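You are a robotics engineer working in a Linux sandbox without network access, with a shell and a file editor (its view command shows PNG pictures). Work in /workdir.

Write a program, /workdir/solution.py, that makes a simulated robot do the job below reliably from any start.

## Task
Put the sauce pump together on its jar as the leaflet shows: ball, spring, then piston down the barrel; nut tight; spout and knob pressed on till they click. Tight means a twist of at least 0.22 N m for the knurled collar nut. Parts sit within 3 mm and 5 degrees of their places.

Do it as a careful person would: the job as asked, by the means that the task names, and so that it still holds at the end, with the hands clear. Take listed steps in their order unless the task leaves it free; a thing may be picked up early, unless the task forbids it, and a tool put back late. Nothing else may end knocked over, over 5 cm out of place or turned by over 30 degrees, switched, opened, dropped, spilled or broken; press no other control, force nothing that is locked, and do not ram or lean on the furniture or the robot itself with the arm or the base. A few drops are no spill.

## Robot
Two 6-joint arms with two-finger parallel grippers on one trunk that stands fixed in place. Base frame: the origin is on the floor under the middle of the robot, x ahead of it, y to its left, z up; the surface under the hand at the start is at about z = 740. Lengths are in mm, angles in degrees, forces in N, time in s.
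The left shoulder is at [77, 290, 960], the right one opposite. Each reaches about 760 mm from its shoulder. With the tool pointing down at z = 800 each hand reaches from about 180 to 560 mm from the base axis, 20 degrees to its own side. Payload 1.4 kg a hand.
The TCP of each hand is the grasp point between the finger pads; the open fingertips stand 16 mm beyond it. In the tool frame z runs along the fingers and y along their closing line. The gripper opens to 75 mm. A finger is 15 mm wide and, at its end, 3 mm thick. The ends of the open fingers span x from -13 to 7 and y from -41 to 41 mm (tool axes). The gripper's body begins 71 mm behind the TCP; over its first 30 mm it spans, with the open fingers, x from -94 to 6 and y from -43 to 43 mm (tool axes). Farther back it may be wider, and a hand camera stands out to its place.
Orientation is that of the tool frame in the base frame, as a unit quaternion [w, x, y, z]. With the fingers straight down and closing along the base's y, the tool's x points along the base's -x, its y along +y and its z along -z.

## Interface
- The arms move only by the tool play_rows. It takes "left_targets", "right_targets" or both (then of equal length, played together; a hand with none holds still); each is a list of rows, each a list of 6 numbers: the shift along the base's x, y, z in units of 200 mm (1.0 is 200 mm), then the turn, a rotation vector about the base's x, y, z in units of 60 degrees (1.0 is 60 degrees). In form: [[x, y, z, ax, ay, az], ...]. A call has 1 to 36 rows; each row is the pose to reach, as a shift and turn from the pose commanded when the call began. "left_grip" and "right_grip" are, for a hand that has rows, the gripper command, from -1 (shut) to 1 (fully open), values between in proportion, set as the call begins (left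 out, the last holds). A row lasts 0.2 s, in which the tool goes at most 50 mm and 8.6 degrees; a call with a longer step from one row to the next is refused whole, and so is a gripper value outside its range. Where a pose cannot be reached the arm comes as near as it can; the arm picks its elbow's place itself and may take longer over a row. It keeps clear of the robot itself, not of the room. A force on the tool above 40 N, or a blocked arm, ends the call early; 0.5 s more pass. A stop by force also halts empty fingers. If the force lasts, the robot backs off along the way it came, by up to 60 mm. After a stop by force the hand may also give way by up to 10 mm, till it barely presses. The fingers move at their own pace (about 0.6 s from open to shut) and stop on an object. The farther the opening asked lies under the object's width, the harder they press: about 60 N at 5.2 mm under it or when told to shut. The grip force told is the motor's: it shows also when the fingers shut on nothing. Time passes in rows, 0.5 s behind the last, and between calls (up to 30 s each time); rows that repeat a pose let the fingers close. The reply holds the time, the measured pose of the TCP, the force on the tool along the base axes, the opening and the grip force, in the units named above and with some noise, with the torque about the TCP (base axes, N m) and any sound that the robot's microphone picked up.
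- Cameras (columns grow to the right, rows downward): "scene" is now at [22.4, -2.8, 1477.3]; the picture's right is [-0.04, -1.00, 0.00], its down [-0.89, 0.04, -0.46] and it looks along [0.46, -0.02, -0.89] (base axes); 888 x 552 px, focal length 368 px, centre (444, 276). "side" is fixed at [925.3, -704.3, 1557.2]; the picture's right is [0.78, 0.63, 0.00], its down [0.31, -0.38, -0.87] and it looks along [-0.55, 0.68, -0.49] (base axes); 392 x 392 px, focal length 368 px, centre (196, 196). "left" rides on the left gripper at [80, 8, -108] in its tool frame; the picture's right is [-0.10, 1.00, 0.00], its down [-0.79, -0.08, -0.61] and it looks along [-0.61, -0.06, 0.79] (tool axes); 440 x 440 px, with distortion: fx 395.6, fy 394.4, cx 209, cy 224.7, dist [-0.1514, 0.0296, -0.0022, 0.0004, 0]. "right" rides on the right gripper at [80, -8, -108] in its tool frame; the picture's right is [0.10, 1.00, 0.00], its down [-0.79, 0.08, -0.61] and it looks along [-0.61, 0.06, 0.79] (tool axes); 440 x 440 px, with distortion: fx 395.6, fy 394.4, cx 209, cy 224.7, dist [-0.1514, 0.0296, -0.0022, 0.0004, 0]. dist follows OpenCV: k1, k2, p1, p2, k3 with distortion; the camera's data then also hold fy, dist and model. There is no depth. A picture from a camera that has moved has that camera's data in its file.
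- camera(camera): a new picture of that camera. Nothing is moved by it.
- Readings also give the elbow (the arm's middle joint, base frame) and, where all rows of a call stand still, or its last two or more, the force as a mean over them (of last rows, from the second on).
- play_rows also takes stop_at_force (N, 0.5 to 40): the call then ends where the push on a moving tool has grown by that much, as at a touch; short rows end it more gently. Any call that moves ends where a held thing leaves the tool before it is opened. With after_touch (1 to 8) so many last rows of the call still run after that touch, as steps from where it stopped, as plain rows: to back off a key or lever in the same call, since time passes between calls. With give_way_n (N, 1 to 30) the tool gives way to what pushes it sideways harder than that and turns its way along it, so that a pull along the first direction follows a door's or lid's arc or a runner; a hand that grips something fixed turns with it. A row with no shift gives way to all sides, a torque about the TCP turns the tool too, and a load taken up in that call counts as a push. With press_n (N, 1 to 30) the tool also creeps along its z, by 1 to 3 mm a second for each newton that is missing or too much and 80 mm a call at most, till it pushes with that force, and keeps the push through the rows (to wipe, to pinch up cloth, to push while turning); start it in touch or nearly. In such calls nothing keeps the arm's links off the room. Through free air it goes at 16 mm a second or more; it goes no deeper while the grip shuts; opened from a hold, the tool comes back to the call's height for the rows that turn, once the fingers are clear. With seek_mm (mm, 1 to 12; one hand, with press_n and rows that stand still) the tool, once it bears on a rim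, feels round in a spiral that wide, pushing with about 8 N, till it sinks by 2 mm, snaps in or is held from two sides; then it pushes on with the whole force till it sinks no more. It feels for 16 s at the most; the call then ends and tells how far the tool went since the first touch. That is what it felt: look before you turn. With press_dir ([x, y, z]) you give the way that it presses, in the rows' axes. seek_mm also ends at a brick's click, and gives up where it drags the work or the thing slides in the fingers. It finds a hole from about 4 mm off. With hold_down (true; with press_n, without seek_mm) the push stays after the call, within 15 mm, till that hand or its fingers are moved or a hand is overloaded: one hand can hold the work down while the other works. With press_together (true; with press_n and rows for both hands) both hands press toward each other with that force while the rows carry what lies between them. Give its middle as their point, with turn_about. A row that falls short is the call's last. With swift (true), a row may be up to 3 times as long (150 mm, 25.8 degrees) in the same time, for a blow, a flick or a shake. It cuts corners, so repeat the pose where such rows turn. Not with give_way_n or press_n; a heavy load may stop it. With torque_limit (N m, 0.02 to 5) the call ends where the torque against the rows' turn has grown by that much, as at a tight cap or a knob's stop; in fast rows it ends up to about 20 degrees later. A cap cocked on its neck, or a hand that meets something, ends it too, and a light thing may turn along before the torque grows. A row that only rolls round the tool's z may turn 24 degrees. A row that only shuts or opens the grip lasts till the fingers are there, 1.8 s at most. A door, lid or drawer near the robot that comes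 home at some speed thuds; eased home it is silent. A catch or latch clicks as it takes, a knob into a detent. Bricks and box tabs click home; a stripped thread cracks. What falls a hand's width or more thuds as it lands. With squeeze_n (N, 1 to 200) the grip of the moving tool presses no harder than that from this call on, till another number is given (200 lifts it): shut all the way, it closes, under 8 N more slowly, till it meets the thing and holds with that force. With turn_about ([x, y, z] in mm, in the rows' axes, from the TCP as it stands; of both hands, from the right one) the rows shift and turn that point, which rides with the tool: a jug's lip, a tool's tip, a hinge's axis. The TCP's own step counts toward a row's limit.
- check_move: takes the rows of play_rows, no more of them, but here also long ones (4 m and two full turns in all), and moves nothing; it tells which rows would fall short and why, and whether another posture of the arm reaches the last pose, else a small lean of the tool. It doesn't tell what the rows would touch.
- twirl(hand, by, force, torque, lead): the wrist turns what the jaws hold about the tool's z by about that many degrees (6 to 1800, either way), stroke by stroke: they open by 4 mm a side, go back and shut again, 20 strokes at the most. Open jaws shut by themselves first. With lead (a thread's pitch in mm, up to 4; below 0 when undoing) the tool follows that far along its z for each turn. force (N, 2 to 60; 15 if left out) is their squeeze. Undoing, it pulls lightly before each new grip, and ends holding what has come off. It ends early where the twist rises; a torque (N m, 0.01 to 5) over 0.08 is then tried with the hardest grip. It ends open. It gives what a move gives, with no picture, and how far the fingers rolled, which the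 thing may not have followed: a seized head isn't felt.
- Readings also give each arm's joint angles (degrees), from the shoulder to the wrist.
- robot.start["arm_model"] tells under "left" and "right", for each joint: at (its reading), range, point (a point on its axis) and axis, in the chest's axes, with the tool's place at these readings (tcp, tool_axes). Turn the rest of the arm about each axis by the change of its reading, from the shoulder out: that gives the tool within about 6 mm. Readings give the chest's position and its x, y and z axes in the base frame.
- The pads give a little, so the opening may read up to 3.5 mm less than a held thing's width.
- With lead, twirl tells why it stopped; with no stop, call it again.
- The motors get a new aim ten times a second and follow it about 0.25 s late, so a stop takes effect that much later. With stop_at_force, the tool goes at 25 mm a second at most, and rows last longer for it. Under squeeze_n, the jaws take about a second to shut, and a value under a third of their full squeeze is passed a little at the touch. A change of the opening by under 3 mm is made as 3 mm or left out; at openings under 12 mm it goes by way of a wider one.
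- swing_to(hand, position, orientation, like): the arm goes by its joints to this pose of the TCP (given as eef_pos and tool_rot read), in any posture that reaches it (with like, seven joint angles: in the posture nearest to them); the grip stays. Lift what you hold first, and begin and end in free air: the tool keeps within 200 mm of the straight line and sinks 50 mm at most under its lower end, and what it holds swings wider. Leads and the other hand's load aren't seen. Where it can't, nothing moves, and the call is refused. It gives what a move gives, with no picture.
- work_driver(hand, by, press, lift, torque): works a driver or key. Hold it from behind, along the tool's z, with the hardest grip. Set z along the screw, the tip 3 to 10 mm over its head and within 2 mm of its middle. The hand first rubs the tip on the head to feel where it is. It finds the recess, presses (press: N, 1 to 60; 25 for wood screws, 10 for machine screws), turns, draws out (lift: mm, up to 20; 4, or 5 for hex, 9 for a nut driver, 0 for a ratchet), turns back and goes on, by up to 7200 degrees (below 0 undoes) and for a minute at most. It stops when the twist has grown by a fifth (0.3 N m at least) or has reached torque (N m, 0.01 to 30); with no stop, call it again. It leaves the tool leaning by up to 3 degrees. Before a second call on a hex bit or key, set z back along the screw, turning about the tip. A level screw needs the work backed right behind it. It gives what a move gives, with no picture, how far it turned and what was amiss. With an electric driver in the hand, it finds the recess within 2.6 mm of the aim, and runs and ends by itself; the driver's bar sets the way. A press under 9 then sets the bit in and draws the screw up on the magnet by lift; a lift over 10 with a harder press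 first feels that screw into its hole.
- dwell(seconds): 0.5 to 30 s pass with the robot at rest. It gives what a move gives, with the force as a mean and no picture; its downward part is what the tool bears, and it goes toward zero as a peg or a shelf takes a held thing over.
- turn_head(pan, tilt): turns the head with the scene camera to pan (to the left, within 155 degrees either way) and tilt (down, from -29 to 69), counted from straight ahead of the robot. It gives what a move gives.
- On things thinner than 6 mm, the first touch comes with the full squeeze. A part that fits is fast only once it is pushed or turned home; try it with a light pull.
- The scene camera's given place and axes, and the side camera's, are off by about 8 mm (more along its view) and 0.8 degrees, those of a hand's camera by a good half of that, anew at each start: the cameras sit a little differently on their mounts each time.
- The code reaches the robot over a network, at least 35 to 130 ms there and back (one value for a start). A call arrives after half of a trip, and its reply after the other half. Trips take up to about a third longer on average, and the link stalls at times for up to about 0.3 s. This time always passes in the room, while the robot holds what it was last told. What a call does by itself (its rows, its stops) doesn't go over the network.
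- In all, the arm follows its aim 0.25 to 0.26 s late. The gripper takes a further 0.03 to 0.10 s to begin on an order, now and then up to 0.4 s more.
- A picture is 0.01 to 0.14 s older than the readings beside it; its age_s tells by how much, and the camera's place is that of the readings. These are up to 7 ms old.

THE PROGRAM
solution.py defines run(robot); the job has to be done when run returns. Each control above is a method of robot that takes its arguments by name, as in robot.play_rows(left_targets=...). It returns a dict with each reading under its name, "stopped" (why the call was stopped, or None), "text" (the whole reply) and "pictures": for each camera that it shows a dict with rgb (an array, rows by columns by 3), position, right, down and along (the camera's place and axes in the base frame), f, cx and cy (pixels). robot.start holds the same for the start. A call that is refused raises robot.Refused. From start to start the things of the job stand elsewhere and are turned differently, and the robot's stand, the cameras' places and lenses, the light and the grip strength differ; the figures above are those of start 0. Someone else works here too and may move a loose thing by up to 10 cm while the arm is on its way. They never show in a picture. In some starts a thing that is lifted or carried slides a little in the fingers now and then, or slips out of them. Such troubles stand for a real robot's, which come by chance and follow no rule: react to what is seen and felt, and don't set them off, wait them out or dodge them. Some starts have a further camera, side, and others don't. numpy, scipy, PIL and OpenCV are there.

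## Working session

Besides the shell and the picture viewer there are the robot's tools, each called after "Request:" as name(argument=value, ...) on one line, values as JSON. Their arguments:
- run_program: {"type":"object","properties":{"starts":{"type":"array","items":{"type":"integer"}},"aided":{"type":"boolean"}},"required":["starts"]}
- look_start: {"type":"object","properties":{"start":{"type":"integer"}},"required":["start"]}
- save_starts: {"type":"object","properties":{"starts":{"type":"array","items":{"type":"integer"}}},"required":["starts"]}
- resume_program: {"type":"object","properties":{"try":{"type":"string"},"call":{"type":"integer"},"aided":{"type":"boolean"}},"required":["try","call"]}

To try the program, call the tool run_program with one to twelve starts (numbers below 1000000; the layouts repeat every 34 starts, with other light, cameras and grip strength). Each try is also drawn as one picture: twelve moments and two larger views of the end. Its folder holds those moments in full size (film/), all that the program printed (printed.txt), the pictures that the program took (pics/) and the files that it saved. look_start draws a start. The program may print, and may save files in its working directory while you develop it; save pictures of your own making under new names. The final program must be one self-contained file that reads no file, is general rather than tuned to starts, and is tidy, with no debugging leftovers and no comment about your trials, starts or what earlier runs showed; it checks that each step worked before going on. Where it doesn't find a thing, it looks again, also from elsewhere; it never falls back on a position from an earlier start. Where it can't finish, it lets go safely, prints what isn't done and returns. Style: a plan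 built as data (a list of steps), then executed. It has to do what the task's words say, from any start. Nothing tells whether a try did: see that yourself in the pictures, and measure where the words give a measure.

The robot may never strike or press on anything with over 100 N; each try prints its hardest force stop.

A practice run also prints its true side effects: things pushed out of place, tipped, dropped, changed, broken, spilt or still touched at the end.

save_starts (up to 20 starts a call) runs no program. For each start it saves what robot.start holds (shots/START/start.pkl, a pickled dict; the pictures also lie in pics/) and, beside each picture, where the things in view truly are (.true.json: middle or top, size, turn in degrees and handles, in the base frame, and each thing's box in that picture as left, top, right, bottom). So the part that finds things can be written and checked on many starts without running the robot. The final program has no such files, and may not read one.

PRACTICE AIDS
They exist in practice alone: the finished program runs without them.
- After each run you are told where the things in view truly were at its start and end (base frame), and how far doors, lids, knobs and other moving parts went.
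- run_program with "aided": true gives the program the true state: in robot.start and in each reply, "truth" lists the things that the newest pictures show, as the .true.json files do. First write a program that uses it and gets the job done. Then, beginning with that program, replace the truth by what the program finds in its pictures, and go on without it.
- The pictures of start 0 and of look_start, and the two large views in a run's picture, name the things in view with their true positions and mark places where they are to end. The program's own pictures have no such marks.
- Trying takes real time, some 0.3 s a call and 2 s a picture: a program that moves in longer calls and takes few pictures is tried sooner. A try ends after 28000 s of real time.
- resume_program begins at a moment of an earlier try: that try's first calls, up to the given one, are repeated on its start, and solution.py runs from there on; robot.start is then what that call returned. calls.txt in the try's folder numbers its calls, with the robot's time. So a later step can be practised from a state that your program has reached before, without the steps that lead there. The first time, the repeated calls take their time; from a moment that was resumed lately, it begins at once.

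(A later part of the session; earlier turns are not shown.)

```bash
cd /workdir && cat src/j_hands.py
```

```text
# ---------------------------------------------------------------- handling

HIDDEN = ("ball", "spring")  # these cannot be seen once they are in place
STAGES = np.array([17.0, 30, 50, 72])  # depths below a mouth at which a part's progress is checked
PRESS_FORCES = (10, 14, 18, 22, 26, 30, 34)
CLICKS = ("snap", "click")
WATCHES = ((0.0, 32), (35.0, 45), (-35.0, 20))  # turn and pitch of the watching camera
PITCH = 3.0   # of the nut's thread
TIGHT = 0.42  # N m read at the hand; friction in the wrist is part of that


class Hands:
    """Takes parts, and keeps track of the one that is held."""

    def __init__(self, robot):
        self.rig = Rig(robot)
        self.belief, self.space = self.rig.belief, Space(self.rig)
        self.eyes, self.planner = Eyes(self.rig, self.space), Planner(self.space)
        self.scout = Scout(self.eyes)
        self.held, self.grasp, self.fitted = None, None, {}
        self.watches = dict.fromkeys(PARTS, 0)
        self.missed = {}  # where a part was believed to be when the hand's camera did not show it

    def grips(self, hand, hold):
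        return -4.5 < self.rig.gap(hand) - hold.width < 3.5

    def in_seat(self, name, seat):
        """A part's pose as seen from a seat."""
        return inverse(self.planner.seat_pose(seat)) @ self.belief.where(name)

    def sits(self, name, seat):
        """Whether a part, as it was last seen, is in its seat; if so, the estimate is drawn to that."""
        X = self.in_seat(name, seat)
        note("seated", name, X[:3, 3], tilt_of(X), heading(X[:3, 0]))
        if norm(X[:2, 3]) > 3 or abs(X[2, 3]) > 2.8 or tilt_of(X) > 5:
            return False
        H = self.belief.relative(name, seat.holder)[1][:5]
        self.belief.insist(H, np.r_[-X[:3, 3], rotvec(turn_onto(X[:3, 2], UP))[:2]], [0.5, 0.5, 0.6, 0.8, 0.8])
        return True

    def check_still_there(self, name, hand):
        """Fails if the hand's camera should show the part and does not, unless that was so before."""
        fit, place = self.eyes.look(hand).get(name), self.scout.middle(name)
        if fit and not fit.accepted:
            self.belief.loosen(name, spread_of(2, 1, 1.5, 3 if SHAPES[name].turns or name in LYING else 0))
            fit = self.eyes.track(self.eyes.picture, [name], 0.48).get(name)
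        if fit and not fit.accepted and norm(place - self.missed.get(name, 0)) > 4:
            self.missed[name] = place
            self.eyes.sure.discard(name)
            raise Failed(f"the {name} is not where it was")
        self.scout.lay_flat(name)

    def pick(self, name, grasp, lift):
        rig, belief, hand, hold = self.rig, self.belief, grasp.hand, grasp.hold

        def tool_at(height):
            return raised(belief.where(name) @ grasp.ready, height)

        self.planner.tried.append((name, hand, tool_at(0)))
        self.space.reach(hand, [tool_at(APPROACH[-1]), tool_at(0)])
        rig.set_gap(hand, grasp.opening, 200)
        belief.loosen(name, spread_of(0.8, 0, 0, 1.0 if SHAPES[name].turns else 0))
        self.check_still_there(name, hand)
        rig.go(hand, rig.line(hand, tool_at(16)), 20)
        self.check_still_there(name, hand)
        rig.settle(hand, tool_at(0), 0.8)
        note("at grasp", name, difference(belief.tool(hand), tool_at(0)))
        rig.set_gap(hand, 0, hold.squeeze)
        note("gap", rig.gap(hand), rig.squeeze(hand))
        if not self.grips(hand, hold):
            self.eyes.sure.discard(name)
            self.scout.bare_tee |= name == "ball"
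            raise Failed(f"the fingers did not close on the {name}")
        T = inverse(belief.tool(hand)) @ belief.where(name)
        R = turn_onto(T[:3, 2], unit(T[:3, 2] * [1, 0, 1])) @ T[:3, :3]
        belief.put(name, pose(R, place_of(T, hold.middle) * [1, 0, 1] - R @ hold.middle),
                   np.diag(np.square([0.5, 0.2, 0.5, 0.5, 0.5, 0.5])), hand)
        self.held, self.grasp = name, grasp
        rig.rise(hand, lift)
        self.look_at_load([hand], 0.7 + abs(grasp.swing) / 15)
        self.scout.bare_tee |= name == "ball"

    def loosen_grip(self, amount):
        """Allows for the held part having slid and swung between the pads."""
        T, hold = self.belief.value[self.held], self.grasp.hold
        lever = moved_to(place_of(T, hold.middle), T[:3, 3])
        slide = lever @ np.diag(np.square([1.0, 0.08, 1.0, 0.2, 2.2, 0.2])) @ lever.T
        spin = np.r_[0, 0, 0, T[:3, 2]] * (1.2 if SHAPES[self.held].turns else 0.1)
        self.belief.loosen(self.held, amount ** 2 * (slide + np.outer(spin, spin)))

    def follow_load(self, picture, may_have_slid):
        """Matches the held part; it counts as having slid only if that explains the picture far better."""
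        name, before = self.held, self.belief.P.copy()
        if may_have_slid:
            stayed = self.eyes.agreement(picture, name)
            self.loosen_grip(4)
            slid = self.eyes.agreement(picture, name)
            if slid < max(0.7, stayed + (0.2 if name == "spring" else 0.08)):
                self.belief.P = before
            note("load", picture.camera, stayed, slid)
        return self.eyes.sees(self.eyes.track(picture, [name], 0.6), name)

    def look_at_load(self, cameras, slack):
        """Measures how the part sits in the hand, and lists what else was seen."""
        name, seen, followed = self.held, set(), False
        if not self.grips(self.grasp.hand, self.grasp.hold):
            raise Failed(f"the {name} has slipped out")
        self.loosen_grip(slack)
        for camera in cameras:
            seen.update(thing for thing, fit in self.eyes.look(camera, without=name).items() if fit.accepted)
            if name != "ball":
                followed |= self.follow_load(self.eyes.picture, not followed)
        note("in hand", difference(self.belief.value[name], inverse(self.grasp.T)), self.rig.gap(self.grasp.hand))
        return seen

    def let_go(self, hand, gap, holder=None):
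        """Opens the fingers; a part that they held is taken to stay about where it is."""
        name, self.held = self.held, None
        self.belief.place(name, self.belief.where(name), spread_of(1, 2.5, 1.5, 1.5), like=name, holder=holder)
        self.rig.set_gap(hand, gap, 200)

    def free_hands(self):
        """After a mishap: a hand that is empty or holds a part that is fast opens, and both go up."""
        if self.held in self.fitted:
            self.let_go(self.grasp.hand, self.grasp.opening, self.fitted[self.held].holder)
        if self.held and not self.grips(self.grasp.hand, self.grasp.hold):
            name = self.held
            self.let_go(self.grasp.hand, self.grasp.opening)
            self.eyes.sure.discard(name)
        for hand in BASES:
            if not self.space.load(hand):
                self.rig.set_gap(hand, self.rig.opening[hand], 200)
            self.space.back_off(hand)


class Fitting:
    """The held part on its way into a seat."""

    def __init__(self, hands, seat):
        self.hands, self.seat = hands, seat
        self.rig, self.belief, self.planner = hands.rig, hands.belief, hands.planner
        self.name, self.hand, self.hold = hands.held, hands.grasp.hand, hands.grasp.hold
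        held = replace(hands.grasp, T=inverse(self.belief.value[self.name]))
        _, self.spin, self.drop = self.planner.best_put(self.name, held, seat)
        self.cameras, self.let_go_at = [self.hand], None

    def tool_at(self, height):
        """The tool's pose that holds the part so high over its seat."""
        seat = self.seat
        T = self.planner.seat_pose(seat) @ pose(p=height * seat.T[2, :3])
        if seat.guide:
            tip = place_of(self.belief.where(seat.guide), SHAPES[seat.guide].points[:, 2].max() * UP)
            aside = place_of(inverse(T), tip) * [1, 1, 0]
            T = T @ pose(p=aside * ramp(height, 0.1 * seat.mouth, 0.8 * seat.mouth))
        return spun(T, self.spin, inverse(self.belief.value[self.name]))

    def in_seat(self):
        return self.hands.in_seat(self.name, self.seat)

    def height(self):
        return self.in_seat()[:3, 3] @ self.seat.T[2, :3]

    def off(self):
        X = self.in_seat()
        return np.r_[X[:3, 3], X[:2, 2] / RAD, heading(X[:3, 0])]

    def motors_at(self, height):
        return self.belief.motors_for(self.hand, self.tool_at(height))[0]

    def shoulder_stroke(self, depth):
        """The turn of the shoulder that lowers the part by depth; the other joints stay stuck."""
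        reach = norm((self.planner.seat_pose(self.seat)[:3, 3] - BASES[self.hand])[:2]) - SHOULDER[0]
        return np.array([0, depth / reach / RAD, 0, 0, 0, 0])

    def watch(self):
        """Brings the other hand's camera to see the seat from the side, each time in another way."""
        belief, other, eyes = self.belief, OTHER[self.hand], self.hands.eyes
        tools = np.array([self.tool_at(self.seat.mouth + 28), self.tool_at(self.drop)])
        point = place_of(self.planner.seat_pose(self.seat), (self.seat.mouth + 8) * UP)
        turn, pitch = WATCHES[self.hands.watches[self.name] % len(WATCHES)]
        self.hands.watches[self.name] += 1
        sight = about(2, turn) @ tools[0, :3, :3] @ belief.value[self.hand][:3, 2]
        postures = list(belief.motors_for(self.hand, tools)[0])
        goals = eyes.viewpoints(other, point, 170, 330, 40, postures, sight, pitch)
        self.cameras = [self.hand, other if self.hands.space.travel_to_any(other, goals) else "scene"]

    def approach(self):
        mouth = self.seat.mouth
        over = mouth + (28 if self.belief.motors_for(self.hand, self.tool_at(mouth + 28))[1] > 3 else 14)
        self.planner.tried.append((self.name, self.hand, self.tool_at(0)))
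        self.hands.space.reach(self.hand, [self.tool_at(over), self.tool_at(self.drop)])
        if self.seat.holder:
            self.watch()
        self.look(0.5)

    def look(self, slack):
        """Measures part and seat anew, and fails if the jar is not where it was."""
        seen = self.hands.look_at_load(self.cameras, slack)
        stack = {"jar", "lid", self.seat.holder, self.seat.guide} - {self.name}
        if self.seat.holder and not stack & seen and not self.hands.eyes.sees(self.hands.eyes.look("scene"), "jar"):
            self.hands.eyes.sure.discard("jar")
            raise Failed("the jar is not where it was")

    def align(self):
        """Brings the part, by eye, to just over the mouth."""
        belief, hand = self.belief, self.hand
        for rounds in range(4):
            aim = belief.arm_at(hand, self.motors_at(self.seat.mouth) - self.shoulder_stroke(5))[2]
            miss = difference(belief.where(self.name), aim @ belief.value[self.name])
            note("miss", miss)
            if rounds and norm(miss[:2]) < 0.55 + 0.2 * rounds and abs(miss[2]) < 2 and norm(miss[3:]) < 2.5:
                return
            self.rig.settle(hand, aim, 0.5, belief.value[self.name][:3, 3])
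            self.look(0.15)

    def sinks_to(self, height, wiggles):
        """Whether the part gets down to this height, if need be with wiggling under a light push."""
        for size in wiggles:
            if self.height() > height:
                # A level hand tips up under the push, so it also draws the part toward its wrist.
                ahead = self.belief.tool(self.hand)[:3, 2] * [1, 1, 0]
                force, point = -UP - 0.8 * ahead * norm(ahead) ** 3, self.belief.where(self.name)[:3, 3]
                motors = self.rig.pushing(self.hand, self.rig.commanded(self.hand), point, force)
                self.rig.play(self.hand, self.rig.shake(motors, size))
                note("wiggle", self.off(), self.rig.force(self.hand))
        return self.height() <= height

    def enter(self):
        """Lowers the part through the mouth; tells whether it went in."""
        mouth, way = self.seat.mouth, self.seat.mouth - self.drop
        aim, stroke = self.rig.commanded(self.hand), self.shoulder_stroke(5 + min(way + 3, 11))
        self.rig.play(self.hand, [aim + share * stroke for share in (0.2, 0.4, 0.6, 0.8, 1, 1)])
        note("entry", self.off(), self.rig.force(self.hand), "drop", self.drop)
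        return self.sinks_to(mouth - min(6.5, way - 3), (0.5, 0.9)) or self.height() < mouth - 3

    def lower(self, spare):
        """Goes on down, in stages, to where the fingers let go; tells whether the part gets there."""
        stages = [(height, height + 7) for height in self.seat.mouth - STAGES if height > self.drop + 4]
        for height, enough in [*stages, (self.drop - 2, self.drop + spare)]:
            if self.height() > height + 3:
                self.rig.go(self.hand, self.rig.line(self.hand, self.tool_at(height)), 8)
                note("down", self.off(), self.rig.force(self.hand))
            if not self.sinks_to(enough, (0.4, 0.7, 0.9)):
                return False
        return True

    def insert(self, spare=2.5):
        self.rig.sounds.clear()
        self.approach()
        for _ in range(3):
            self.align()
            if self.enter() and self.lower(spare):
                return
            self.rig.go(self.hand, self.rig.line(self.hand, self.tool_at(self.seat.mouth + 14)), 10)
            self.belief.loosen(self.seat.guide or self.seat.holder, spread_of(1.2, 0.3, 0.5, 0.3))
            self.watch()
            self.look(2.0)
        raise Failed(f"the {self.name} did not go into its place")

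    def press_till_click(self):
        """Gives the part ever harder pushes; tells whether it has clicked home."""
        rig, hand = self.rig, self.hand
        rest, point = self.motors_at(self.height()), self.belief.where(self.name)[:3, 3] + 12 * UP
        rig.go(hand, [rig.pushing(hand, rest, point, -4 * UP)], 10)
        for peak in PRESS_FORCES:
            if rig.heard(*CLICKS):
                break
            rising = np.linspace(4.0, peak, int(peak / 4) + 1)
            try:
                rig.play(hand, [rig.pushing(hand, rest, point, -force * UP)
                                for force in [*rising, peak, *rising[::-1]]])
            except Failed:
                if not rig.heard(*CLICKS):
                    raise
            note("press", peak, self.off(), rig.force(hand))
        return rig.heard(*CLICKS)

    def ease_off(self):
        self.rig.go(self.hand, [self.motors_at(0.5)], 10, hold=2)
        note("pressed", self.off(), self.rig.force(self.hand))

    def set_down(self):
        """Stands or lays the part on the board."""
        self.approach()
        self.rig.settle(self.hand, self.tool_at(self.drop + 5), 1.0)
        self.look(0.5)
        self.rig.go(self.hand, self.rig.line(self.hand, self.tool_at(self.drop - 2)), 4)
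        note("set down", self.off(), self.rig.force(self.hand))
        self.sinks_to(self.drop + 2, (0.3,))

    def release(self):
        """Lets go and draws back; the part is expected in its seat."""
        seat, belief, self.let_go_at = self.seat, self.belief, self.in_seat()
        X = pose(about(2, heading(self.let_go_at[:3, 0])))
        self.hands.let_go(self.hand, min(self.hold.width + 13, OPEN))
        belief.place(self.name, self.planner.seat_pose(seat) @ X, spread_of(1, 2, 1.2, 2), seat.holder, seat.holder)
        self.rig.rise(self.hand, 24)

    def verify(self):
        """Fails unless a camera shows the part in its seat."""
        name, eyes, scout = self.name, self.hands.eyes, self.hands.scout
        seen = [eyes.sees(eyes.look(camera), name) for camera in self.cameras]
        for pitch in (35, 50):
            if not any(seen):
                self.belief.loosen(name, spread_of(2, 5, 5, 4))
                eyes.sure.discard(name)
                picture = scout.look_at(scout.middle(name), 190, 330, 40, pitch=pitch,
                                        apart=self.belief.where(eyes.picture.camera)[:3, 2])
                seen.append(picture is not None and eyes.sees(eyes.track(picture, [name], 0.62), name))
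        if not any(seen):
            raise Failed(f"the {name} is not to be seen in its place")
        eyes.sure.add(name)
        if not self.hands.sits(name, self.seat):
            raise Failed(f"the {name} does not sit in its place")

    def verify_fall(self):
        """Fails unless the ball was heard to land or let go inside the bore, or the spring has sunk from sight."""
        name, eyes, place = self.name, self.hands.eyes, self.let_go_at[:3, 3]
        in_bore = norm(place[:2]) < 4 and place[2] < self.seat.mouth + 4
        if name == "ball" and not (in_bore or self.rig.heard("thud")):
            eyes.sure.discard(name)
            raise Failed("the ball may have missed the barrel")
        if name == "spring":
            self.belief.value[name] = shifted(self.belief.value[name], self.drop * UP)
            note("left behind", [eyes.agreement(eyes.shoot(c), name) for c in self.cameras])
            if all(eyes.agreement(eyes.shoot(camera), name) > 0.7 for camera in self.cameras):
                raise Failed("the spring sticks out of the barrel")
        self.hands.scout.lose(name)

    def straighten(self):
        """Turns the seated part, if need be, until it points as its seat does."""
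        hands, rig, belief, name = self.hands, self.rig, self.belief, self.name
        for _ in range(3):
            belief.loosen(name, spread_of(0.3, 0.3, 0.3, 4))
            self.verify()
            if abs(heading(self.in_seat()[:3, 0])) < 2.3:
                return
            rig.settle(self.hand, belief.where(name) @ hands.grasp.T, 1.0)
            rig.set_gap(self.hand, 0, self.hold.squeeze)
            belief.place(name, belief.where(name), spread_of(0.3, 0.3, 0.3, 0.3), like=name, holder=self.hand)
            hands.held = name
            rig.go(self.hand, [self.motors_at(0)], 4)
            self.release()
        raise Failed(f"the {name} does not point the right way")


class Screwing:
    """A nut being turned down its thread. The light grip slips before the thread can strip."""

    def __init__(self, hands, name, seat):
        self.hands, self.name, self.seat = hands, name, seat
        self.rig, self.belief, self.planner = hands.rig, hands.belief, hands.planner
        self.grasp, self.spins = self.planner.strokes(name, max(self.height(), 0))
        self.hand, self.span = self.grasp.hand, self.spins[0] - self.spins[-1]
        self.at, self.squeeze = len(self.spins) // 2, self.grasp.hold.squeeze
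        note("== strokes", self.hand, "lean", angle_between(self.grasp.T[:3, 2], -UP), self.span, "height", self.height())

    def height(self):
        return self.hands.in_seat(self.name, self.seat)[2, 3]

    def tools(self, sinking):
        """The tool's poses along a stroke that begins at the nut's present height."""
        heights = np.maximum(self.height() - sinking * (self.spins[0] - self.spins) / 360 * PITCH, 0)
        centre = self.planner.seat_pose(self.seat)[:3, 3]
        return shifted(spun(pose(p=centre), self.spins, self.grasp.T), np.outer(heights - 0.5, UP))

    def approach(self):
        self.hands.space.park(OTHER[self.hand])
        self.rig.set_gap(self.hand, OPEN, 200)
        self.hands.space.reach(self.hand, [shifted(self.tools(False)[self.at], 14 * UP)])
        self.hands.eyes.look(self.hand)

    def stroke(self):
        """Takes the nut and turns it as far as the wrist goes; gives the greatest twist felt."""
        rig, belief, hand = self.rig, self.belief, self.hand
        back = belief.motors_for(hand, self.tools(False)[self.at::-1])[0]
        rig.settle(hand, self.tools(False)[0], 1.5, by_way_of=back)
        rig.set_gap(hand, 0, self.squeeze)
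        if not self.hands.grips(hand, self.grasp.hold):
            raise Failed(f"the fingers did not close on the {self.name}")
        path, twists, self.at = belief.motors_for(hand, self.tools(True))[0], [0.0], 0
        free = np.sum(self.spins[0] - self.spins < (self.height() - 0.55) / PITCH * 360)
        while self.at < len(path) - 1 and twists[-1] < TIGHT and np.sum(np.array(twists) > 0.2) < 3:
            end = max(self.at + 1, free - 1)
            rig.go(hand, path[self.at + 1:end + 1])
            twists.append(rig.twist(hand))
            self.at = end
        note("stroke", self.height(), np.array(twists) * 100, rig.gap(hand), rig.squeeze(hand), rig.force(hand))
        twist = max(twists)
        if twist > 0.2 or rig.squeeze(hand) < 11:
            self.squeeze = min(self.squeeze + 4, 36)
        rig.set_gap(hand, OPEN, 200)
        sunk = np.clip((self.spins[0] - self.spins[self.at]) / 360 * PITCH, 0, max(self.height(), 0))
        belief.value[self.name] = shifted(belief.value[self.name], -sunk * UP)
        belief.loosen(self.name, spread_of(0.1, 0.5, 0.3, 0))
        self.hands.eyes.look(hand)
        return twist
```

```bash
cd /workdir && cat src/k_job.py src/h_scout.py
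```

```text
# ---------------------------------------------------------------- the job

ATTEMPTS = 8
MISHAPS = (Failed, ValueError, LookupError)  # the latter two when a picture leaves nothing to work with


@dataclass(frozen=True)
class Step:
    text: str
    action: object
    part: str = None
    seat: Seat = None


class Job(Hands):
    """The actions that the plan's steps name. Each may be called again after it has failed."""

    def __init__(self, robot):
        super().__init__(robot)
        self.pressing = None
        self.let_fall = set()  # parts that have left the fingers over the barrel

    def find_parts(self, step):
        if "jar" in self.eyes.sure and abs(self.scout.label) > 0.1:
            self.scout.review(PARTS)
        else:
            self.scout.survey()

    def plan_move(self, name, seat):
        """A part that no grasp seems to suit has to be looked at again."""
        try:
            return self.planner.next_move(name, seat)
        except Failed:
            self.eyes.sure.discard(name)
            raise

    def fetch(self, name, seat):
        """Gets a part into a hand that can put it into its seat, setting it down between if need be."""
        for _ in range(5):
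            stop = seat
            self.scout.review([part for part in PARTS if part not in self.fitted and not self.held])
            if self.held is None:
                grasp, stop = self.plan_move(name, seat)
                note("==", name, grasp.hand, grasp.cost, "lean", angle_between(grasp.T[:3, 2], -UP), "w", grasp.hold.width, "to", stop.holder)
                X = self.in_seat(name, seat)
                inside = norm(X[:2, 3]) < 20 and X[2, 3] > -10
                self.pick(name, grasp, max(APPROACH[-1], inside * (seat.mouth + 14 - X[2, 3])))
            stop = self.planner.next_stop(name, self.grasp, seat, stop)
            if stop is seat:
                for part in self.fitted:
                    self.belief.loosen(part, spread_of(0.25, 0.05, 0.3, 0.2))
                return Fitting(self, seat)
            self.put_aside(stop)
        raise Failed(f"the {name} cannot be taken in a way that suits its place")

    def put_aside(self, stop):
        fitting = Fitting(self, stop)
        fitting.set_down()
        fitting.release()
        self.scout.recheck(fitting.name, fitting.hand)

    def fell_into_place(self, name, seat):
        """Looks for a part that was lost over its seat; tells whether it has got there by itself."""
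        if self.held or name in self.eyes.sure:
            return False
        X = self.in_seat(name, seat) if name in self.belief.value else None
        over_seat = X is not None and norm(X[:2, 3]) < 12
        if name in HIDDEN and (over_seat or name in self.let_fall):
            self.let_fall.add(name)
            return not self.scout.search(name)
        if not over_seat:
            return False
        T = self.planner.seat_pose(seat) @ pose(about(2, heading(X[:3, 0])))
        return self.scout.find_over(name, T, seat.holder, seat.mouth + 10) and self.sits(name, seat)

    def put_in(self, step):
        if not self.fell_into_place(step.part, step.seat):
            fitting = self.fetch(step.part, step.seat)
            fitting.insert()
            fitting.release()
            if step.part in HIDDEN:
                fitting.verify_fall()
            else:
                fitting.verify()
        self.fitted[step.part] = step.seat

    def press_on(self, step):
        if step.part not in self.fitted:
            self.fell_into_place(step.part, step.seat)
            self.pressing = self.fetch(step.part, step.seat)
            self.pressing.insert(spare=4.5)
            if not self.pressing.press_till_click():
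                raise Failed(f"the {step.part} did not click")
            self.fitted[step.part] = step.seat
            self.pressing.ease_off()
        if self.held:
            self.pressing.release()
        try:
            if step.seat.facing:
                self.pressing.straighten()
            else:
                self.pressing.verify()
        except Failed as why:
            print(f"the {step.part} has clicked, though {why}")
            self.eyes.sure.add(step.part)

    def screw_tight(self, step):
        screwing = Screwing(self, step.part, step.seat)
        screwing.approach()
        for _ in range(int(1700 / screwing.span) + 2):
            if screwing.stroke() > TIGHT:
                break
        else:
            raise Failed(f"the {step.part} did not come tight")
        self.rig.rise(screwing.hand, 24)
        note("tight", screwing.height())
        if screwing.height() > 2.5:
            raise Failed(f"the {step.part} has jammed before its end")
        self.fitted[step.part] = step.seat

    def clear_hands(self, step):
        for hand in BASES:
            self.space.park(hand)

    def give_up(self):
        """Puts down what is held, if that can be done, and takes the hands away."""
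        for action in (self.free_hands, self.put_down_anywhere, lambda: self.clear_hands(None)):
            try:
                action()
            except MISHAPS as why:
                print(f"while stopping: {why}")

    def put_down_anywhere(self):
        if self.held:
            self.put_aside(self.planner.next_stop(self.held, self.grasp, None, None))


def seat(holder, z, mouth=0.0, **details):
    return Seat(holder, pose(p=z * UP), mouth, **details)


PLAN = [
    Step("find the parts", Job.find_parts),
    Step("lay the lid on the jar", Job.put_in, "lid", seat("jar", 112, 8, spins=(0, 180))),
    Step("hang the barrel in the lid", Job.put_in, "barrel", seat("lid", -68, 100)),
    Step("put the ball down the barrel", Job.put_in, "ball", seat("barrel", 3.5, 106.5, least_drop=104)),
    Step("put the spring down the barrel", Job.put_in, "spring", seat("barrel", 24, 86, least_drop=44)),
    Step("put the piston down the barrel", Job.put_in, "piston", seat("barrel", 88, 22)),
    Step("slide the bush down the rod", Job.put_in, "bush", seat("barrel", 103.8, 71, guide="piston")),
    Step("set the nut on the lid's neck", Job.put_in, "nut", seat("lid", 29.5, 77.5, guide="piston")),
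    Step("screw the nut tight", Job.screw_tight, "nut", seat("lid", 20.5)),
    Step("press the spout on, over the label", Job.press_on, "spout",
         seat("piston", 72.8, 14.2, spins=(0,), facing="jar")),
    Step("press the knob on", Job.press_on, "knob", seat("spout", 27.9, 8)),
    Step("take the hands away", Job.clear_hands),
]


def carry_out(job, step):
    """Tries a step until it works; tells whether it did."""
    for attempt in range(ATTEMPTS):
        try:
            if attempt:
                job.free_hands()
            step.action(job, step)
            return True
        except MISHAPS as why:
            note("TRACE", "" if isinstance(why, Failed) else traceback.format_exc()[-900:])
            print(f"{step.text}: {why}")
    return False


def run(robot):
    job = Job(robot)
    for number, step in enumerate(PLAN):
        if not carry_out(job, step):
            job.give_up()
            print("not done: " + "; ".join(left.text for left in PLAN[number:]))
            return
    print("The pump is together.")
# ---------------------------------------------------------------- making sure

PARTS = ("lid", "nut", "bush", "knob", "piston", "barrel", "spout", "spring", "ball")
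HEAD_POSES = [(0, 62), (18, 54), (-18, 54), (0, 44)]
OVER_ALL = 885.0  # a tool at this height passes over any part that stands on the board
CONVINCING = {"spring": 0.62}
LABEL = np.array(list(itertools.product([65], np.linspace(-32, 32, 12), np.linspace(48, 86, 8))))


class Scout:
    """Finds each thing and makes sure of it by a close look from another side."""

    def __init__(self, eyes):
        self.eyes, self.finder = eyes, Finder(eyes)
        self.belief, self.space = eyes.belief, eyes.space
        self.found_from = {}  # for things not yet made sure of: the camera and its place
        self.label = 0.0      # evidence that the label is on the jar's +x side
        self.bare_tee = False  # known by touch only: to a camera the bare tee looks much like the ball

    def middle(self, name):
        return place_of(self.belief.where(name), SHAPES[name].middle)

    def find(self, picture, name, near=None):
        found = self.finder.find(picture, name, near)
        if found:
            self.eyes.sure.discard(name)
            self.found_from[name] = picture.camera, self.belief.where(picture.camera)[:3, 3]
        return found

    def expect_kept(self, name):
        """Takes a part to be on its fixture until a close look tells."""
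        self.belief.put(name, KEPT[name][1], spread_of(0.3, 0.3, 1, 2), KEPT[name][0])
        self.found_from[name] = "scene", self.belief.where("scene")[:3, 3]

    def overview(self):
        """The fits in a picture of the head camera, with the arms out of its view."""
        for hand in BASES:
            self.space.park(hand)
        return self.eyes.look("scene")

    def look_at(self, point, near, far, radius, hands=None, **wishes):
        """A hand camera's picture of a point, or None if no hand gets to see it."""
        floor = 0.0 if self.eyes.sure.issuperset(PARTS) else OVER_ALL
        for hand in hands or sorted(BASES, key=lambda hand: norm(BASES[hand] - point)):
            if self.space.load(hand):
                continue
            self.space.park(OTHER[hand])
            goals = self.eyes.viewpoints(hand, point, near, far, radius, floor=floor, **wishes)
            if self.space.travel_to_any(hand, goals):
                self.eyes.look(hand)
                for name in list(self.found_from):
                    self.check(self.eyes.picture, name)
                return self.eyes.picture
        return None

    def check(self, picture, name):
        """Makes sure of a thing if this picture bears out the one it was found in."""
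        camera, place = self.found_from[name]
        T, middle, eye = self.belief.where(name), self.middle(name), self.belief.where(picture.camera)[:3, 3]
        doubtful = self.belief.holder[name] is None and self.finder.doubtful(name, T)
        if (doubtful and camera == "scene") or angle_between(eye - middle, place - middle) < 22:
            return
        if norm(eye - middle) > 420 or self.eyes.in_sight(picture, name) < 0.55:
            return
        if self.eyes.sees(self.eyes.track(picture, [name], CONVINCING.get(name, 0.7)), name):
            del self.found_from[name]
            self.eyes.sure.add(name)
            T = self.belief.where(name)
            if doubtful and tilt_of(T) < 4 and name not in STANDING:
                floor = min(BOARD_Z, TABLE_Z, self.finder.floor_under(name, T[:3, 3]), key=lambda z: abs(z - T[2, 3]))
                residual = [floor - T[2, 3], *rotvec(turn_onto(T[:3, 2], UP))[:2]]
                if abs(residual[0]) < (3.5 if name == "lid" and floor > BOARD_Z else 10):
                    self.belief.insist(self.belief.jacobian(name, T[:3, 3])[2:5], residual, [0.6, 1.0, 1.0])
            self.lay_flat(name)
            note("sure", name, self.middle(name), tilt_of(self.belief.where(name)))

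    def lay_flat(self, name):
        """Takes in that both ends of a lying part rest on what is under them, if they nearly do."""
        lying = abs(tilt_of(self.belief.where(name)) - 90) < 20
        for z, radius in LYING_ON.get(name, ()) if lying else ():
            T = self.belief.where(name)
            point = place_of(T, z * UP - radius * unit(T[2, :3] * [1, 1, 0]))
            gap = point[2] - self.finder.floor_under(name, point)
            if -8 < gap < 4.5:
                self.belief.insist(self.belief.jacobian(name, point)[2:3], np.array([-gap]), [0.5])

    def confirm(self, name):
        """Looks at a thing from close by until two views agree; forgets it if they do not."""
        misses = 0
        for _ in range(5):
            if name in self.eyes.sure or misses == 2:
                break
            point = self.middle(name)
            picture = self.look_at(point, 240, 380, SHAPES[name].radius, pitch=45 + 15 * misses,
                                   apart=point - self.found_from[name][1], whole=name)
            if picture is None:
                break
            if name not in self.eyes.sure and not self.find(picture, name, (point, 100)):
                self.found_from[name] = self.found_from[name][0], self.belief.where(picture.camera)[:3, 3]
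                misses += 1
        if name not in self.eyes.sure:
            self.lose(name)
        return name in self.eyes.sure

    def lose(self, name):
        self.eyes.sure.discard(name)
        self.found_from.pop(name, None)
        self.belief.forget(name)

    def search_pictures(self, last):
        """The overview, then close pictures: first of the last known place and of what is hidden."""
        self.overview()
        yield self.eyes.picture
        grid = itertools.product((-175, 0, 175), np.linspace(-450, 450, 7), [10])
        spots = carry(self.belief.where("board"), list(grid))
        eye = self.belief.where("scene")[:3, 3]
        jar = self.middle("jar")
        behind_jar = eye + (jar + 45 * UP - eye) * (BOARD_Z - eye[2]) / (jar[2] + 45 - eye[2])
        spots = sorted(spots, key=lambda spot: spot[0] if last is None else norm(spot - last))
        first = [] if last is None else [np.r_[last[:2], BOARD_Z + 15]]
        for spot in first + [behind_jar + 25 * UP] + spots:
            picture = self.look_at(spot, 300, 440, 40, pitch=60, apart=spot - eye)
            if picture is not None:
                yield picture

    def search(self, name, last=None):
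        """Looks for a thing anew, all over the table if need be; tells whether it was found."""
        if last is None and name in self.belief.value:
            last = self.middle(name)
        self.lose(name)
        if name in KEPT and not (name == "ball" and self.bare_tee):
            self.expect_kept(name)
            if self.confirm(name):
                return True
        return any(self.find(picture, name) and self.confirm(name) for picture in self.search_pictures(last))

    def locate(self, name, last=None):
        if not self.search(name, last):
            self.bare_tee &= name != "ball"
            raise Failed(f"the {name} was not found")

    def find_over(self, name, T, holder, top):
        """Looks for a part at the pose T, or caught up to so high over it; tells whether it is there."""
        def agreement(height):
            self.belief.place(name, shifted(T, height * UP), spread_of(1.5, 2.5, 3, 5), holder, holder)
            return self.eyes.agreement(picture, name)

        for pitch in (25, 45):
            self.lose(name)
            picture = self.look_at(place_of(T, SHAPES[name].middle + top / 2 * UP), 220, 360, 60, pitch=pitch)
            if picture is not None and agreement(max(np.arange(0, top, 6.0), key=agreement)) > 0.72:
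                self.eyes.track(picture, [name])
                self.eyes.sure.add(name)
                return True
        return False

    def recheck(self, name, hand):
        """Makes sure of a thing that a hand has just put down."""
        self.eyes.sure.discard(name)
        T = self.belief.where(name)
        self.belief.loosen(name, self.finder.freedom(name, T))
        self.found_from[name] = hand, self.middle(name) + 300 * UP
        if not self.confirm(name):
            self.locate(name, T[:3, 3])

    def follow_jar(self):
        """Finds the jar again, with what is on it, after it has been moved."""
        for spread in (spread_of(8, 0, 0, 4), spread_of(40, 0, 0, 10), spread_of(20, 0, 0, 40)):
            self.belief.loosen("jar", spread)
            self.eyes.sure.discard("jar")
            self.overview()
            if self.eyes.sees(self.eyes.track(self.eyes.picture, ["jar"], 0.72), "jar"):
                self.eyes.sure.add("jar")
                return
        raise Failed("the jar was not found")

    def review(self, names):
        """Finds again the jar, and those of these loose parts that are no longer in their places."""
        def missing(fits):
            gone = [name for name, fit in fits.items() if fit.share > 0.5 and fit.matched < 0.45]
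            return [name for name in ("jar", *names)
                    if name not in self.eyes.sure or (name in gone and name != "ball")]

        for name in missing(self.eyes.look("scene")) and missing(self.overview()):
            if name == "jar":
                self.follow_jar()
            else:
                self.locate(name)

    def read_label(self, picture):
        T = self.belief.relative("jar", picture.camera)[0]
        dark = np.maximum(picture.colours["black"], picture.colours["brown"])
        for side in (1, -1):
            points = carry(T, LABEL * [side, 1, 1])
            facing = side * T[:3, 0] @ unit(-points.mean(0))
            uv = picture.project(points)
            seen = picture.shows(uv, points[:, 2])
            for other, X in self.eyes.hiders("jar", picture.camera):
                seen &= ~other.hides(carry(inverse(X), points), inverse(X)[:3, 3], 2)
            if facing > 0.18 and seen.mean() > 0.4:
                u, v = np.rint(uv[seen]).astype(int).T
                self.label += side * facing * seen.mean() * (dark[v, u].mean() - picture.ground[v, u].mean())

    def find_label(self):
        """Turns the estimate of the jar so that its x axis points through the label."""
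        for side, hand in itertools.product((1, -1), BASES):
            if abs(self.label) < 0.25:
                jar = self.belief.where("jar")
                point = place_of(jar, LABEL.mean(0) * [side, 1, 1])
                picture = self.look_at(point, 240, 400, 30, [hand], pitch=35, apart=jar[:3, 1])
                if picture is not None:
                    self.read_label(picture)
        note("label", self.label)
        if abs(self.label) < 0.1:
            raise Failed("the jar's label was not seen")
        if self.label < 0:
            self.belief.value["jar"] = self.belief.value["jar"] @ pose(about(2, 180.0))
            self.label = -self.label

    def find_workplace(self):
        """The overview in which the board, the leaflet and the jar have been found."""
        for hand in BASES:
            self.space.park(hand)
        for pan, tilt in HEAD_POSES:
            self.eyes.turn_head(pan, tilt)
            self.eyes.look("scene")
            picture = self.eyes.picture
            if "board" not in self.eyes.sure and self.finder.find_board(picture):
                self.eyes.sure.update(("board", *FIXTURES))
            for name in ("leaflet", "jar"):
                if "board" in self.eyes.sure and name not in self.eyes.sure and self.finder.find(picture, name):
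                    self.eyes.sure.add(name)
            if self.eyes.sure.issuperset(("leaflet", "jar")):
                break
        if "jar" not in self.eyes.sure:
            raise Failed("the jar on its board was not found")
        return picture

    def survey(self):
        """Finds everything; the first close looks also tell how the arms are bent."""
        picture = self.find_workplace()
        self.read_label(picture)
        for name in sorted(PARTS, key=lambda name: name not in KEPT):
            if name in KEPT:
                self.expect_kept(name)
            else:
                self.find(picture, name)
        for hand, landmark in (("left", "ring"), ("right", "stand")):
            for name, pitch in (("jar", 40), (landmark, 60)):
                picture = self.look_at(self.middle(name), 260, 400, SHAPES[name].radius, [hand], pitch=pitch)
                if picture is not None:
                    self.read_label(picture)
        self.find_label()
        for name in sorted(self.found_from, key=lambda name: self.middle(name)[1]):
            self.confirm(name)
        for name in PARTS:
            if name not in self.eyes.sure:
                self.locate(name)
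```

```bash
cd /workdir && cat dev/plan.py dev/refind.py dev/hooks.py dev/p15.py dev/ed.py; cat src/c_parts.py
```

```text
# plan only the tipped parts of surveyed layouts: plan.py starts...
exec(open('/workdir/dev/lib.py').read())
import os
def note(*a): pass
class U(pickle.Unpickler):
    def find_class(s,m,n):
        try: return super().find_class(m,n)
        except Exception: return globals()[n]
def load(s,f=None):
    f=f or sorted(glob.glob(f'/workdir/runs/*_start{s}/cp01_*.pkl'))[-1]; S=U(open(f,'rb')).load()[2]
    job=Job(type('R',(),{'start':pickle.load(open(f'/workdir/shots/{s%34}/start.pkl','rb'))})); job.belief.__dict__.update(S['belief']); return job
if __name__=='__main__':
  for s in map(int,sys.argv[1:]):
    job=load(s); b=job.belief
    for st in PLAN[1:]:
        n=st.part
        if not n or st.action is Job.screw_tight: continue
        if n in LYING and abs(tilt_of(b.where(n))-90)<20: job.scout.lay_flat(n)
        if tilt_of(b.where(n))>8:
            t=time.time(); out='S%d %s %s tilt %.0f dir %.0f:'%(s,n,job.scout.middle(n).round(),tilt_of(b.where(n)),heading(b.where(n)[:3,2]))
            for k in range(4):
                try: g,stop=job.planner.next_move(n,st.seat)
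                except Failed as e: out+=' FAIL'; break
                tool=b.where(n)@g.T
                out+=' | %s %.1f lean %.0f s%.0f vert %.0f sw %.0f -> %s'%(g.hand[0],g.cost,angle_between(g.T[:3,2],-UP)*(1 if g.T[2,0]<=1e-6 else -1),(g.hold.low+g.hold.high)/2,angle_between(tool[:3,2],-UP),g.swing,stop.holder or ('lie%.0f'%heading(stop.T[:3,2]) if tilt_of(stop.T)>30 else 'stand')+str(stop.T[:2,3].round()))
                if stop.holder: break
                b.place(n,stop.T,np.eye(6))
            print(out,'%.0fs'%(time.time()-t),flush=True)
        b.place(n,job.planner.seat_pose(st.seat),np.eye(6),st.seat.holder,st.seat.holder)
# refind.py run name firstpic lastpic : run the finder on recorded pictures
exec(open('/workdir/dev/lib.py').read()); exec(open('/workdir/dev/recs.py').read())
def note(*a): pass
d='/workdir/runs/'+sys.argv[1]; name=sys.argv[2]; R=records(d); F=raw_pics(d)
for r,f in zip(R,F):
    if not int(sys.argv[3])<=r['n']<=int(sys.argv[4]): continue
    e,pic=eyes_of(r,f); b=e.belief
    if name in b.value:
        if b.holder[name] in BASES: continue
        b.forget(name)
    e.sure.discard(name); e.track(pic,[n for n in TRACKED if n in e.sure])
    out=[]
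    def note(*a): out.append(a)
    t=time.time(); ok=Finder(e).find(pic,name)
    print(r['n'],r['camera'],out[-1][2],ok and (place_of(b.where(name),SHAPES[name].middle).round(),round(tilt_of(b.where(name)))),'%.1fs'%(time.time()-t),flush=True)

# ---- dev hooks
import time,pickle,traceback
np.set_printoptions(precision=1,suppress=True,linewidth=200)
SH={'sauce pump jar':'jar','pump lid':'lid','pump barrel':'barrel','steel valve ball':'ball','pump spring':'spring','pump piston':'piston','yellow guide bush':'bush','knurled collar nut':'nut','pump spout':'spout','brown pump knob':'knob','green pump board':'board','sauce pump leaflet':'leaflet'}
LOG=open('log.txt','w'); TRUTH={}; NPIC=[0]; NCALL=[0]; T0=time.time(); STEP0=[0]; LIMIT=330
def note(*a):
    _print('[%d]'%NCALL[0],*[round(float(x),2) if isinstance(x,(float,np.floating)) else x for x in a],file=LOG,flush=True)
_print=print
def print(*a,**k):
    note('PRINT',*a); _print(*a,**k)
class Spy:
    def __init__(s,robot): s.r=robot; s.start=robot.start; s.Refused=robot.Refused; s.see(robot.start)
    def see(s,r):
        for t in r.get('truth') or []: TRUTH[SH.get(t['name'],t['name'])]=t
    def __getattr__(s,n):
        def f(**k):
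            if NCALL[0]-STEP0[0]>LIMIT: raise RuntimeError('watchdog')
            NCALL[0]+=1; r=getattr(s.r,n)(**k); s.see(r)
            if n=='check_move' and 'fall short' in r['text']: note('CHECK',r['text'][:160].replace('\n',' '))
            if n not in('camera','check_move','turn_head'):
                if r.get('stopped') or n!='play_rows' or 'out of reach' in r['text'] or 'sound' in r['text'] or 'hear' in r['text']:
                    note('REPLY',n,r.get('stopped'),' | '.join(l for l in r['text'].split('\n') if not l.startswith(('left_','right_','chest','head','time_s','stops so','left joints','right joints')))[:300])
            return r
        return f
PEND=[None]
def flush():
    if PEND[0] is None: return
    im,name,txt=PEND[0]; PEND[0]=None
    if 'scene' not in name: im=np.ascontiguousarray(im[::-1,::-1])
    cv2.imwrite(name,im[...,::-1],[cv2.IMWRITE_JPEG_QUALITY,80])
_shoot=Eyes.shoot
def shoot(s,camera):
    flush(); NPIC[0]+=1; PEND[0]=None; pic=_shoot(s,camera); b=s.belief
    with open('rec.pkl','ab') as f: pickle.dump(dict(n=NPIC[0],camera=camera,keys=b.keys,value=b.value,holder=b.holder,links=b.links,motors=b.motors,P=b.P.astype(np.float32),sure=s.sure,gain=pic.gain,gaps={h:s.rig.gap(h) for h in BASES}),f)
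    im=cv2.resize((255*(pic.rgb/255)**.75).astype(np.uint8),None,fx=2,fy=2,interpolation=cv2.INTER_CUBIC)
    m=cv2.resize((pic.clear<9e3).astype(np.uint8),None,fx=2,fy=2,interpolation=cv2.INTER_NEAREST); im[(m>0)&(cv2.erode(m,np.ones((3,3)))==0)]=(0,255,255)
    PEND[0]=(im,'o%03d_%s.jpg'%(NPIC[0],camera),[]); return pic
Eyes.shoot=shoot
_track=Eyes.track
def track(s,pic,names,*a,**k):
    fits=_track(s,pic,names,*a,**k); b=s.belief
    if a and a[0]>1: return fits
    if fits: note('pic',NPIC[0],pic.camera,' '.join('%s%s %.2f/%.0f'%('' if f.accepted else '!',n,f.matched,f.surprise) for n,f in fits.items()))
    for n,f in fits.items():
        v=View(pic,SHAPES[n],b.relative(n,pic.camera)[0],s.hiders(n,pic.camera))
        if len(v.rows)==0 or PEND[0] is None: continue
        P_,uv,_=v.lines(v.T)
        for u in uv[pic.shows(uv,P_[:,2])]: cv2.circle(PEND[0][0],tuple(np.rint((u+.5)*2-.5).astype(int).tolist()),1,(255,0,255) if f.accepted else (255,0,0),-1)
    return fits
Eyes.track=track
def tell(b,names):
    for n in names:
        if n in TRUTH and n in b.value: t=TRUTH[n]; T=b.where(n); note('TRUTH',n,t['centre'],t['foot_top_z'],'yaw',t['yaw'],'tilt',t.get('tilt'),'belief',place_of(T,SHAPES[n].middle),T[2,3],heading(T[:3,0])+90,tilt_of(T))
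def checkpoint(job,k):
    rig=job.rig; r,pic=rig.robot,job.eyes.picture; rig.robot=job.eyes.picture=None
    rig.reply={a:v for a,v in rig.reply.items() if a not in('pictures','truth')}
    D=lambda o,skip:{a:v for a,v in o.__dict__.items() if a not in skip}
    links=('rig','belief','space','eyes','planner','scout','finder','robot')
    S={a:D(o,links) for a,o in dict(job=job,rig=rig,belief=job.belief,eyes=job.eyes,scout=job.scout,space=job.space).items()}
    S['job']={**S['job'],'fitted':list(job.fitted),'held':None,'grasp':None,'pressing':None}
    pickle.dump((k,NPIC[0],S),open('cp%02d_%d.pkl'%(k,NCALL[0]),'wb')); rig.robot=r; job.eyes.picture=pic
def restore(robot,f):
    NCALL[0]=int(f.split('_')[-1][:-4]); spy=Spy(robot); spy.start=pickle.load(open('/workdir/shots/%d/start.pkl'%(int(f.split('start')[1].split('/')[0])%34),'rb'))
    job=Job(spy); k,NPIC[0],S=pickle.load(open(f,'rb'))
    for a,o in dict(job=job,rig=job.rig,belief=job.belief,eyes=job.eyes,scout=job.scout,space=job.space).items(): o.__dict__.update(S[a])
    job.fitted={s.part:s.seat for s in PLAN[:k] if s.part}
    return job,k
RESUME=None; UNTIL=UNTIL2=99
def run(robot):
    res=RESUME and robot.start['time_s']>3
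    job,k=restore(robot,RESUME) if res else (Job(Spy(robot)),0)
    try:
        for number,step in enumerate(PLAN):
            if number<k or number>=(UNTIL2 if res else UNTIL): continue
            STEP0[0]=NCALL[0]; note('#### STEP',number,step.text,'t',job.rig.reply['time_s'],'real',round(time.time()-T0))
            if not carry_out(job,step):
                job.give_up(); print('not done: from',step.text); return
            tell(job.belief,[step.part] if step.part else PARTS if number==0 else [])
            checkpoint(job,number+1)
        print('The pump is together.' if number<UNTIL or res else 'stopped early')
    except Exception:
        note('CRASH',traceback.format_exc()[-900:]); _print('CRASH')
    finally: flush(); note('END t',job.rig.reply['time_s'],'real',round(time.time()-T0))
# fault injection: parts fall in the middle of their first carry
LIMIT=560
_approach=Fitting.approach; DROP=[None]; CUR=[0]
SETS=[{'lid','ball','bush','knob'},{'barrel','piston','nut','spout'},{'spring','bush','nut','spout','knob'}]
def approach(s):
    if DROP[0] is None:
        k=int(abs(TRUTH['jar']['centre'][0])+abs(TRUTH['jar']['centre'][1]))%3
        DROP[0]=set(SETS[k]); note('WILL DROP',DROP[0])
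    if s.name not in DROP[0]: return _approach(s)
    rig=s.rig; _play=rig.play; left=[5+NCALL[0]%3]
    def drop():
        DROP[0].discard(s.name); rig.__dict__.pop('play',None); s.__dict__.pop('watch',None)
        o=rig.opening[s.hand]; rig.set_gap(s.hand,min(s.hold.width+12,OPEN)); rig.opening[s.hand]=o
        note('DROPPED',s.name,'from',s.belief.where(s.name)[:3,3]); raise Failed('INJECTED drop')
    def play(hand,motors,*a,**k):
        if hand!=s.hand: return _play(hand,motors,*a,**k)
        n=min(left[0],len(motors)); _play(hand,motors[:n],*a,**k); left[0]-=n
        if left[0]<=0: drop()
    rig.play=play; s.watch=drop
    try: _approach(s)
    finally: rig.__dict__.pop('play',None); s.__dict__.pop('watch',None)
Fitting.approach=approach
_carry=carry_out
def carry_out(job,step):
    CUR[0]=PLAN.index(step); return _carry(job,step)
_free=Hands.free_hands; LASTCP=[-1]
def free_hands(s):
    _free(s)
    if s.held is None and LASTCP[0]!=CUR[0] and CUR[0]: LASTCP[0]=CUR[0]; checkpoint(s,CUR[0])
Hands.free_hands=free_hands
_plan_move=Job.plan_move
def plan_move(s,name,seat):
    tell(s.belief,[name]); return _plan_move(s,name,seat)
Job.plan_move=plan_move
import sys
def rep(f,a,b,n=1):
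    p='/workdir/'+f; s=open(p).read()
    assert s.count(a)>=1,(f,a[:60])
    assert n==0 or s.count(a)==n,(f,a[:60],s.count(a))
    open(p,'w').write(s.replace(a,b))
def between(f,a,b,new):
    p='/workdir/'+f; s=open(p).read(); i=s.index(a); j=s.index(b,i) if b else len(s)
    open(p,'w').write(s[:i]+new+s[j:])
# ---------------------------------------------------------------- the things

SHAPES = {
    "board": Shape(cylinder("green", 15, -10, 0, core=(135, 405), crease=(0, 1)), turns=1),
    "ring": Shape(Solid("white", [(17, 0, -1), (27, 0, 0), (27, 28), (18.5, 28, 0), (17, 26)])),
    "peg": Shape(Solid("white", [(0, 0), (8, 0, 0), (7.8, 18, 0), (6, 22), (0, 22)])),
    "tee": Shape(Solid("white", [(0, 0), (12, 0, 0), (7, 12.7, 0.3), (7, 18.5, -1), (0, 14.5)])),
    "stand": Shape(
        Solid("steel", [(0, 0), (16, 0, 0), (13, 10, -1), (5, 10, -1), (5, 22, -1), (0, 22)]),
        cylinder("steel", 1, 0, 25.5, at=pose(p=[60, 0, 0]), core=(3, 11), crease=(0, 1)), turns=1),
    "leaflet": Shape(
        cylinder("white", 1, -2, 0, core=(150, 209), crease=(0, 1),
                 at=pose(about(1, -61.0), [73, 0, 132])), turns=1),
    "jar": Shape(
        Solid("steel", [(0, 16), (8, 16, -1), (8, 120), (4.2, 120, -1), (4.2, 16.5, -1), (0, 16.5)],
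              core=(57, 42)),
        Solid("black", [(0, 16.5), (5.8, 16.5, -1), (5.8, 120, -1), (5.7, 120), (5.7, 18, -1), (0, 18)],
              core=(55.4, 40.4)),
        cylinder("black", 8, 0, 16, core=(56.8, 41.8)), turns=2),
    "lid": Shape(
        cylinder("steel", 8.5, 8, 12, core=(58.4, 43.4), crease=(0, 1)),
        Solid("steel", [(0.1, 0, -1), (5, 0, -1), (5, 8, -1), (0.1, 8, -1)], core=(55, 40)),
        Solid("steel", [(17, 12, -1), (22, 12, 0.3), (21, 32), (17.3, 32)]), turns=2),
    "barrel": Shape(
        Solid("white", [(4, 0, -1), (13, 0, 0), (16, 5, 0), (16, 100, 0), (21, 100, 0.5),
                        (21, 109.4, 0.7), (13.6, 110, 0.7), (13, 8, -1), (4, 4, -1)])),
    "ball": Shape(MirrorBall(7.5)),
    "spring": Shape(cylinder("wire", 11.5, 0.5, 63.7, crease=(0, 0))),
    "piston": Shape(
        Solid("blue", [(0, 0), (10.7, 0, 0), (11.8, 1.5, 0), (11.8, 14), (0, 14)]),
        Solid("steel", [(0, 14), (6, 14, 0.5), (6, 84, 0), (4.5, 87, 0.5), (0, 87)])),
    "bush": Shape(
        Solid("yellow", [(6.3, 0), (12.3, 0, 0), (12.3, 6.5, 0), (20.4, 6.5, 0.3), (20.5, 11.2),
                         (10.4, 11.3, 0.5), (10.5, 22.8, 0.3), (9, 24.3, 0.3), (6.3, 24.3)])),
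    "nut": Shape(
        Solid("black", [(23, 0), (27.7, 0, 0), (27.9, 31), (11.1, 31), (11.1, 27, -1), (23, 27, -1)])),
    "spout": Shape(
        Solid("white", [(6, 0, -1), (12.85, 0, 0.3), (12.85, 26.3), (5.2, 27.3, 0.5), (4.15, 35.9, 0.7), (0, 35.9),
                        (0, 14), (6, 14, -1)]),
        *tube("white", 5.1, [(11, 0, 19), (77.3, 0, 18.8), (83.9, 0, 16.8), (87.9, 0, 10.5), (91.9, 0, -2.55)]),
        turns=1),
    "knob": Shape(
        Solid("brown", [(5, 0), (17.7, 0, 0), (17.9, 14.2, 0.3), (15, 19.6, 0.5), (0, 19.6), (0, 10),
                        (5, 10, -1)])),
}

# What is fixed on the board, in the board's frame.
FIXTURES = {
    "ring": pose(p=[70, 150, 0]),
    "peg": pose(p=[-80, 245, 0]),
    "tee": pose(p=[-80, 160, 0]),
    "stand": pose(about(2, -160.0), [90, -310, 0]),
}
# Parts that are kept on a fixture, and their pose on it.
KEPT = {"ball": ("tee", pose(p=[0, 0, 14.5])), "spout": ("stand", pose(p=[0, 0, 12.6]))}
# Off its stand, the spout rests on its nozzle and so is tilted.
STANDING = {"spout": -2.1}
# The tilt at which round parts lie on their side.
LYING = {"barrel": 87.0, "spring": 90.0, "piston": 94.5, "nut": 90.0, "knob": 90.0, "bush": 131.0}
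# The height and radius of the two rims on which they then rest.
LYING_ON = {"barrel": [(5, 16), (100, 21)], "spring": [(2, 11.5), (62, 11.5)], "piston": [(14, 11.8), (84, 6)],
            "nut": [(0, 27.7), (31, 27.9)], "knob": [(0, 17.7), (14, 17.9)]}
```

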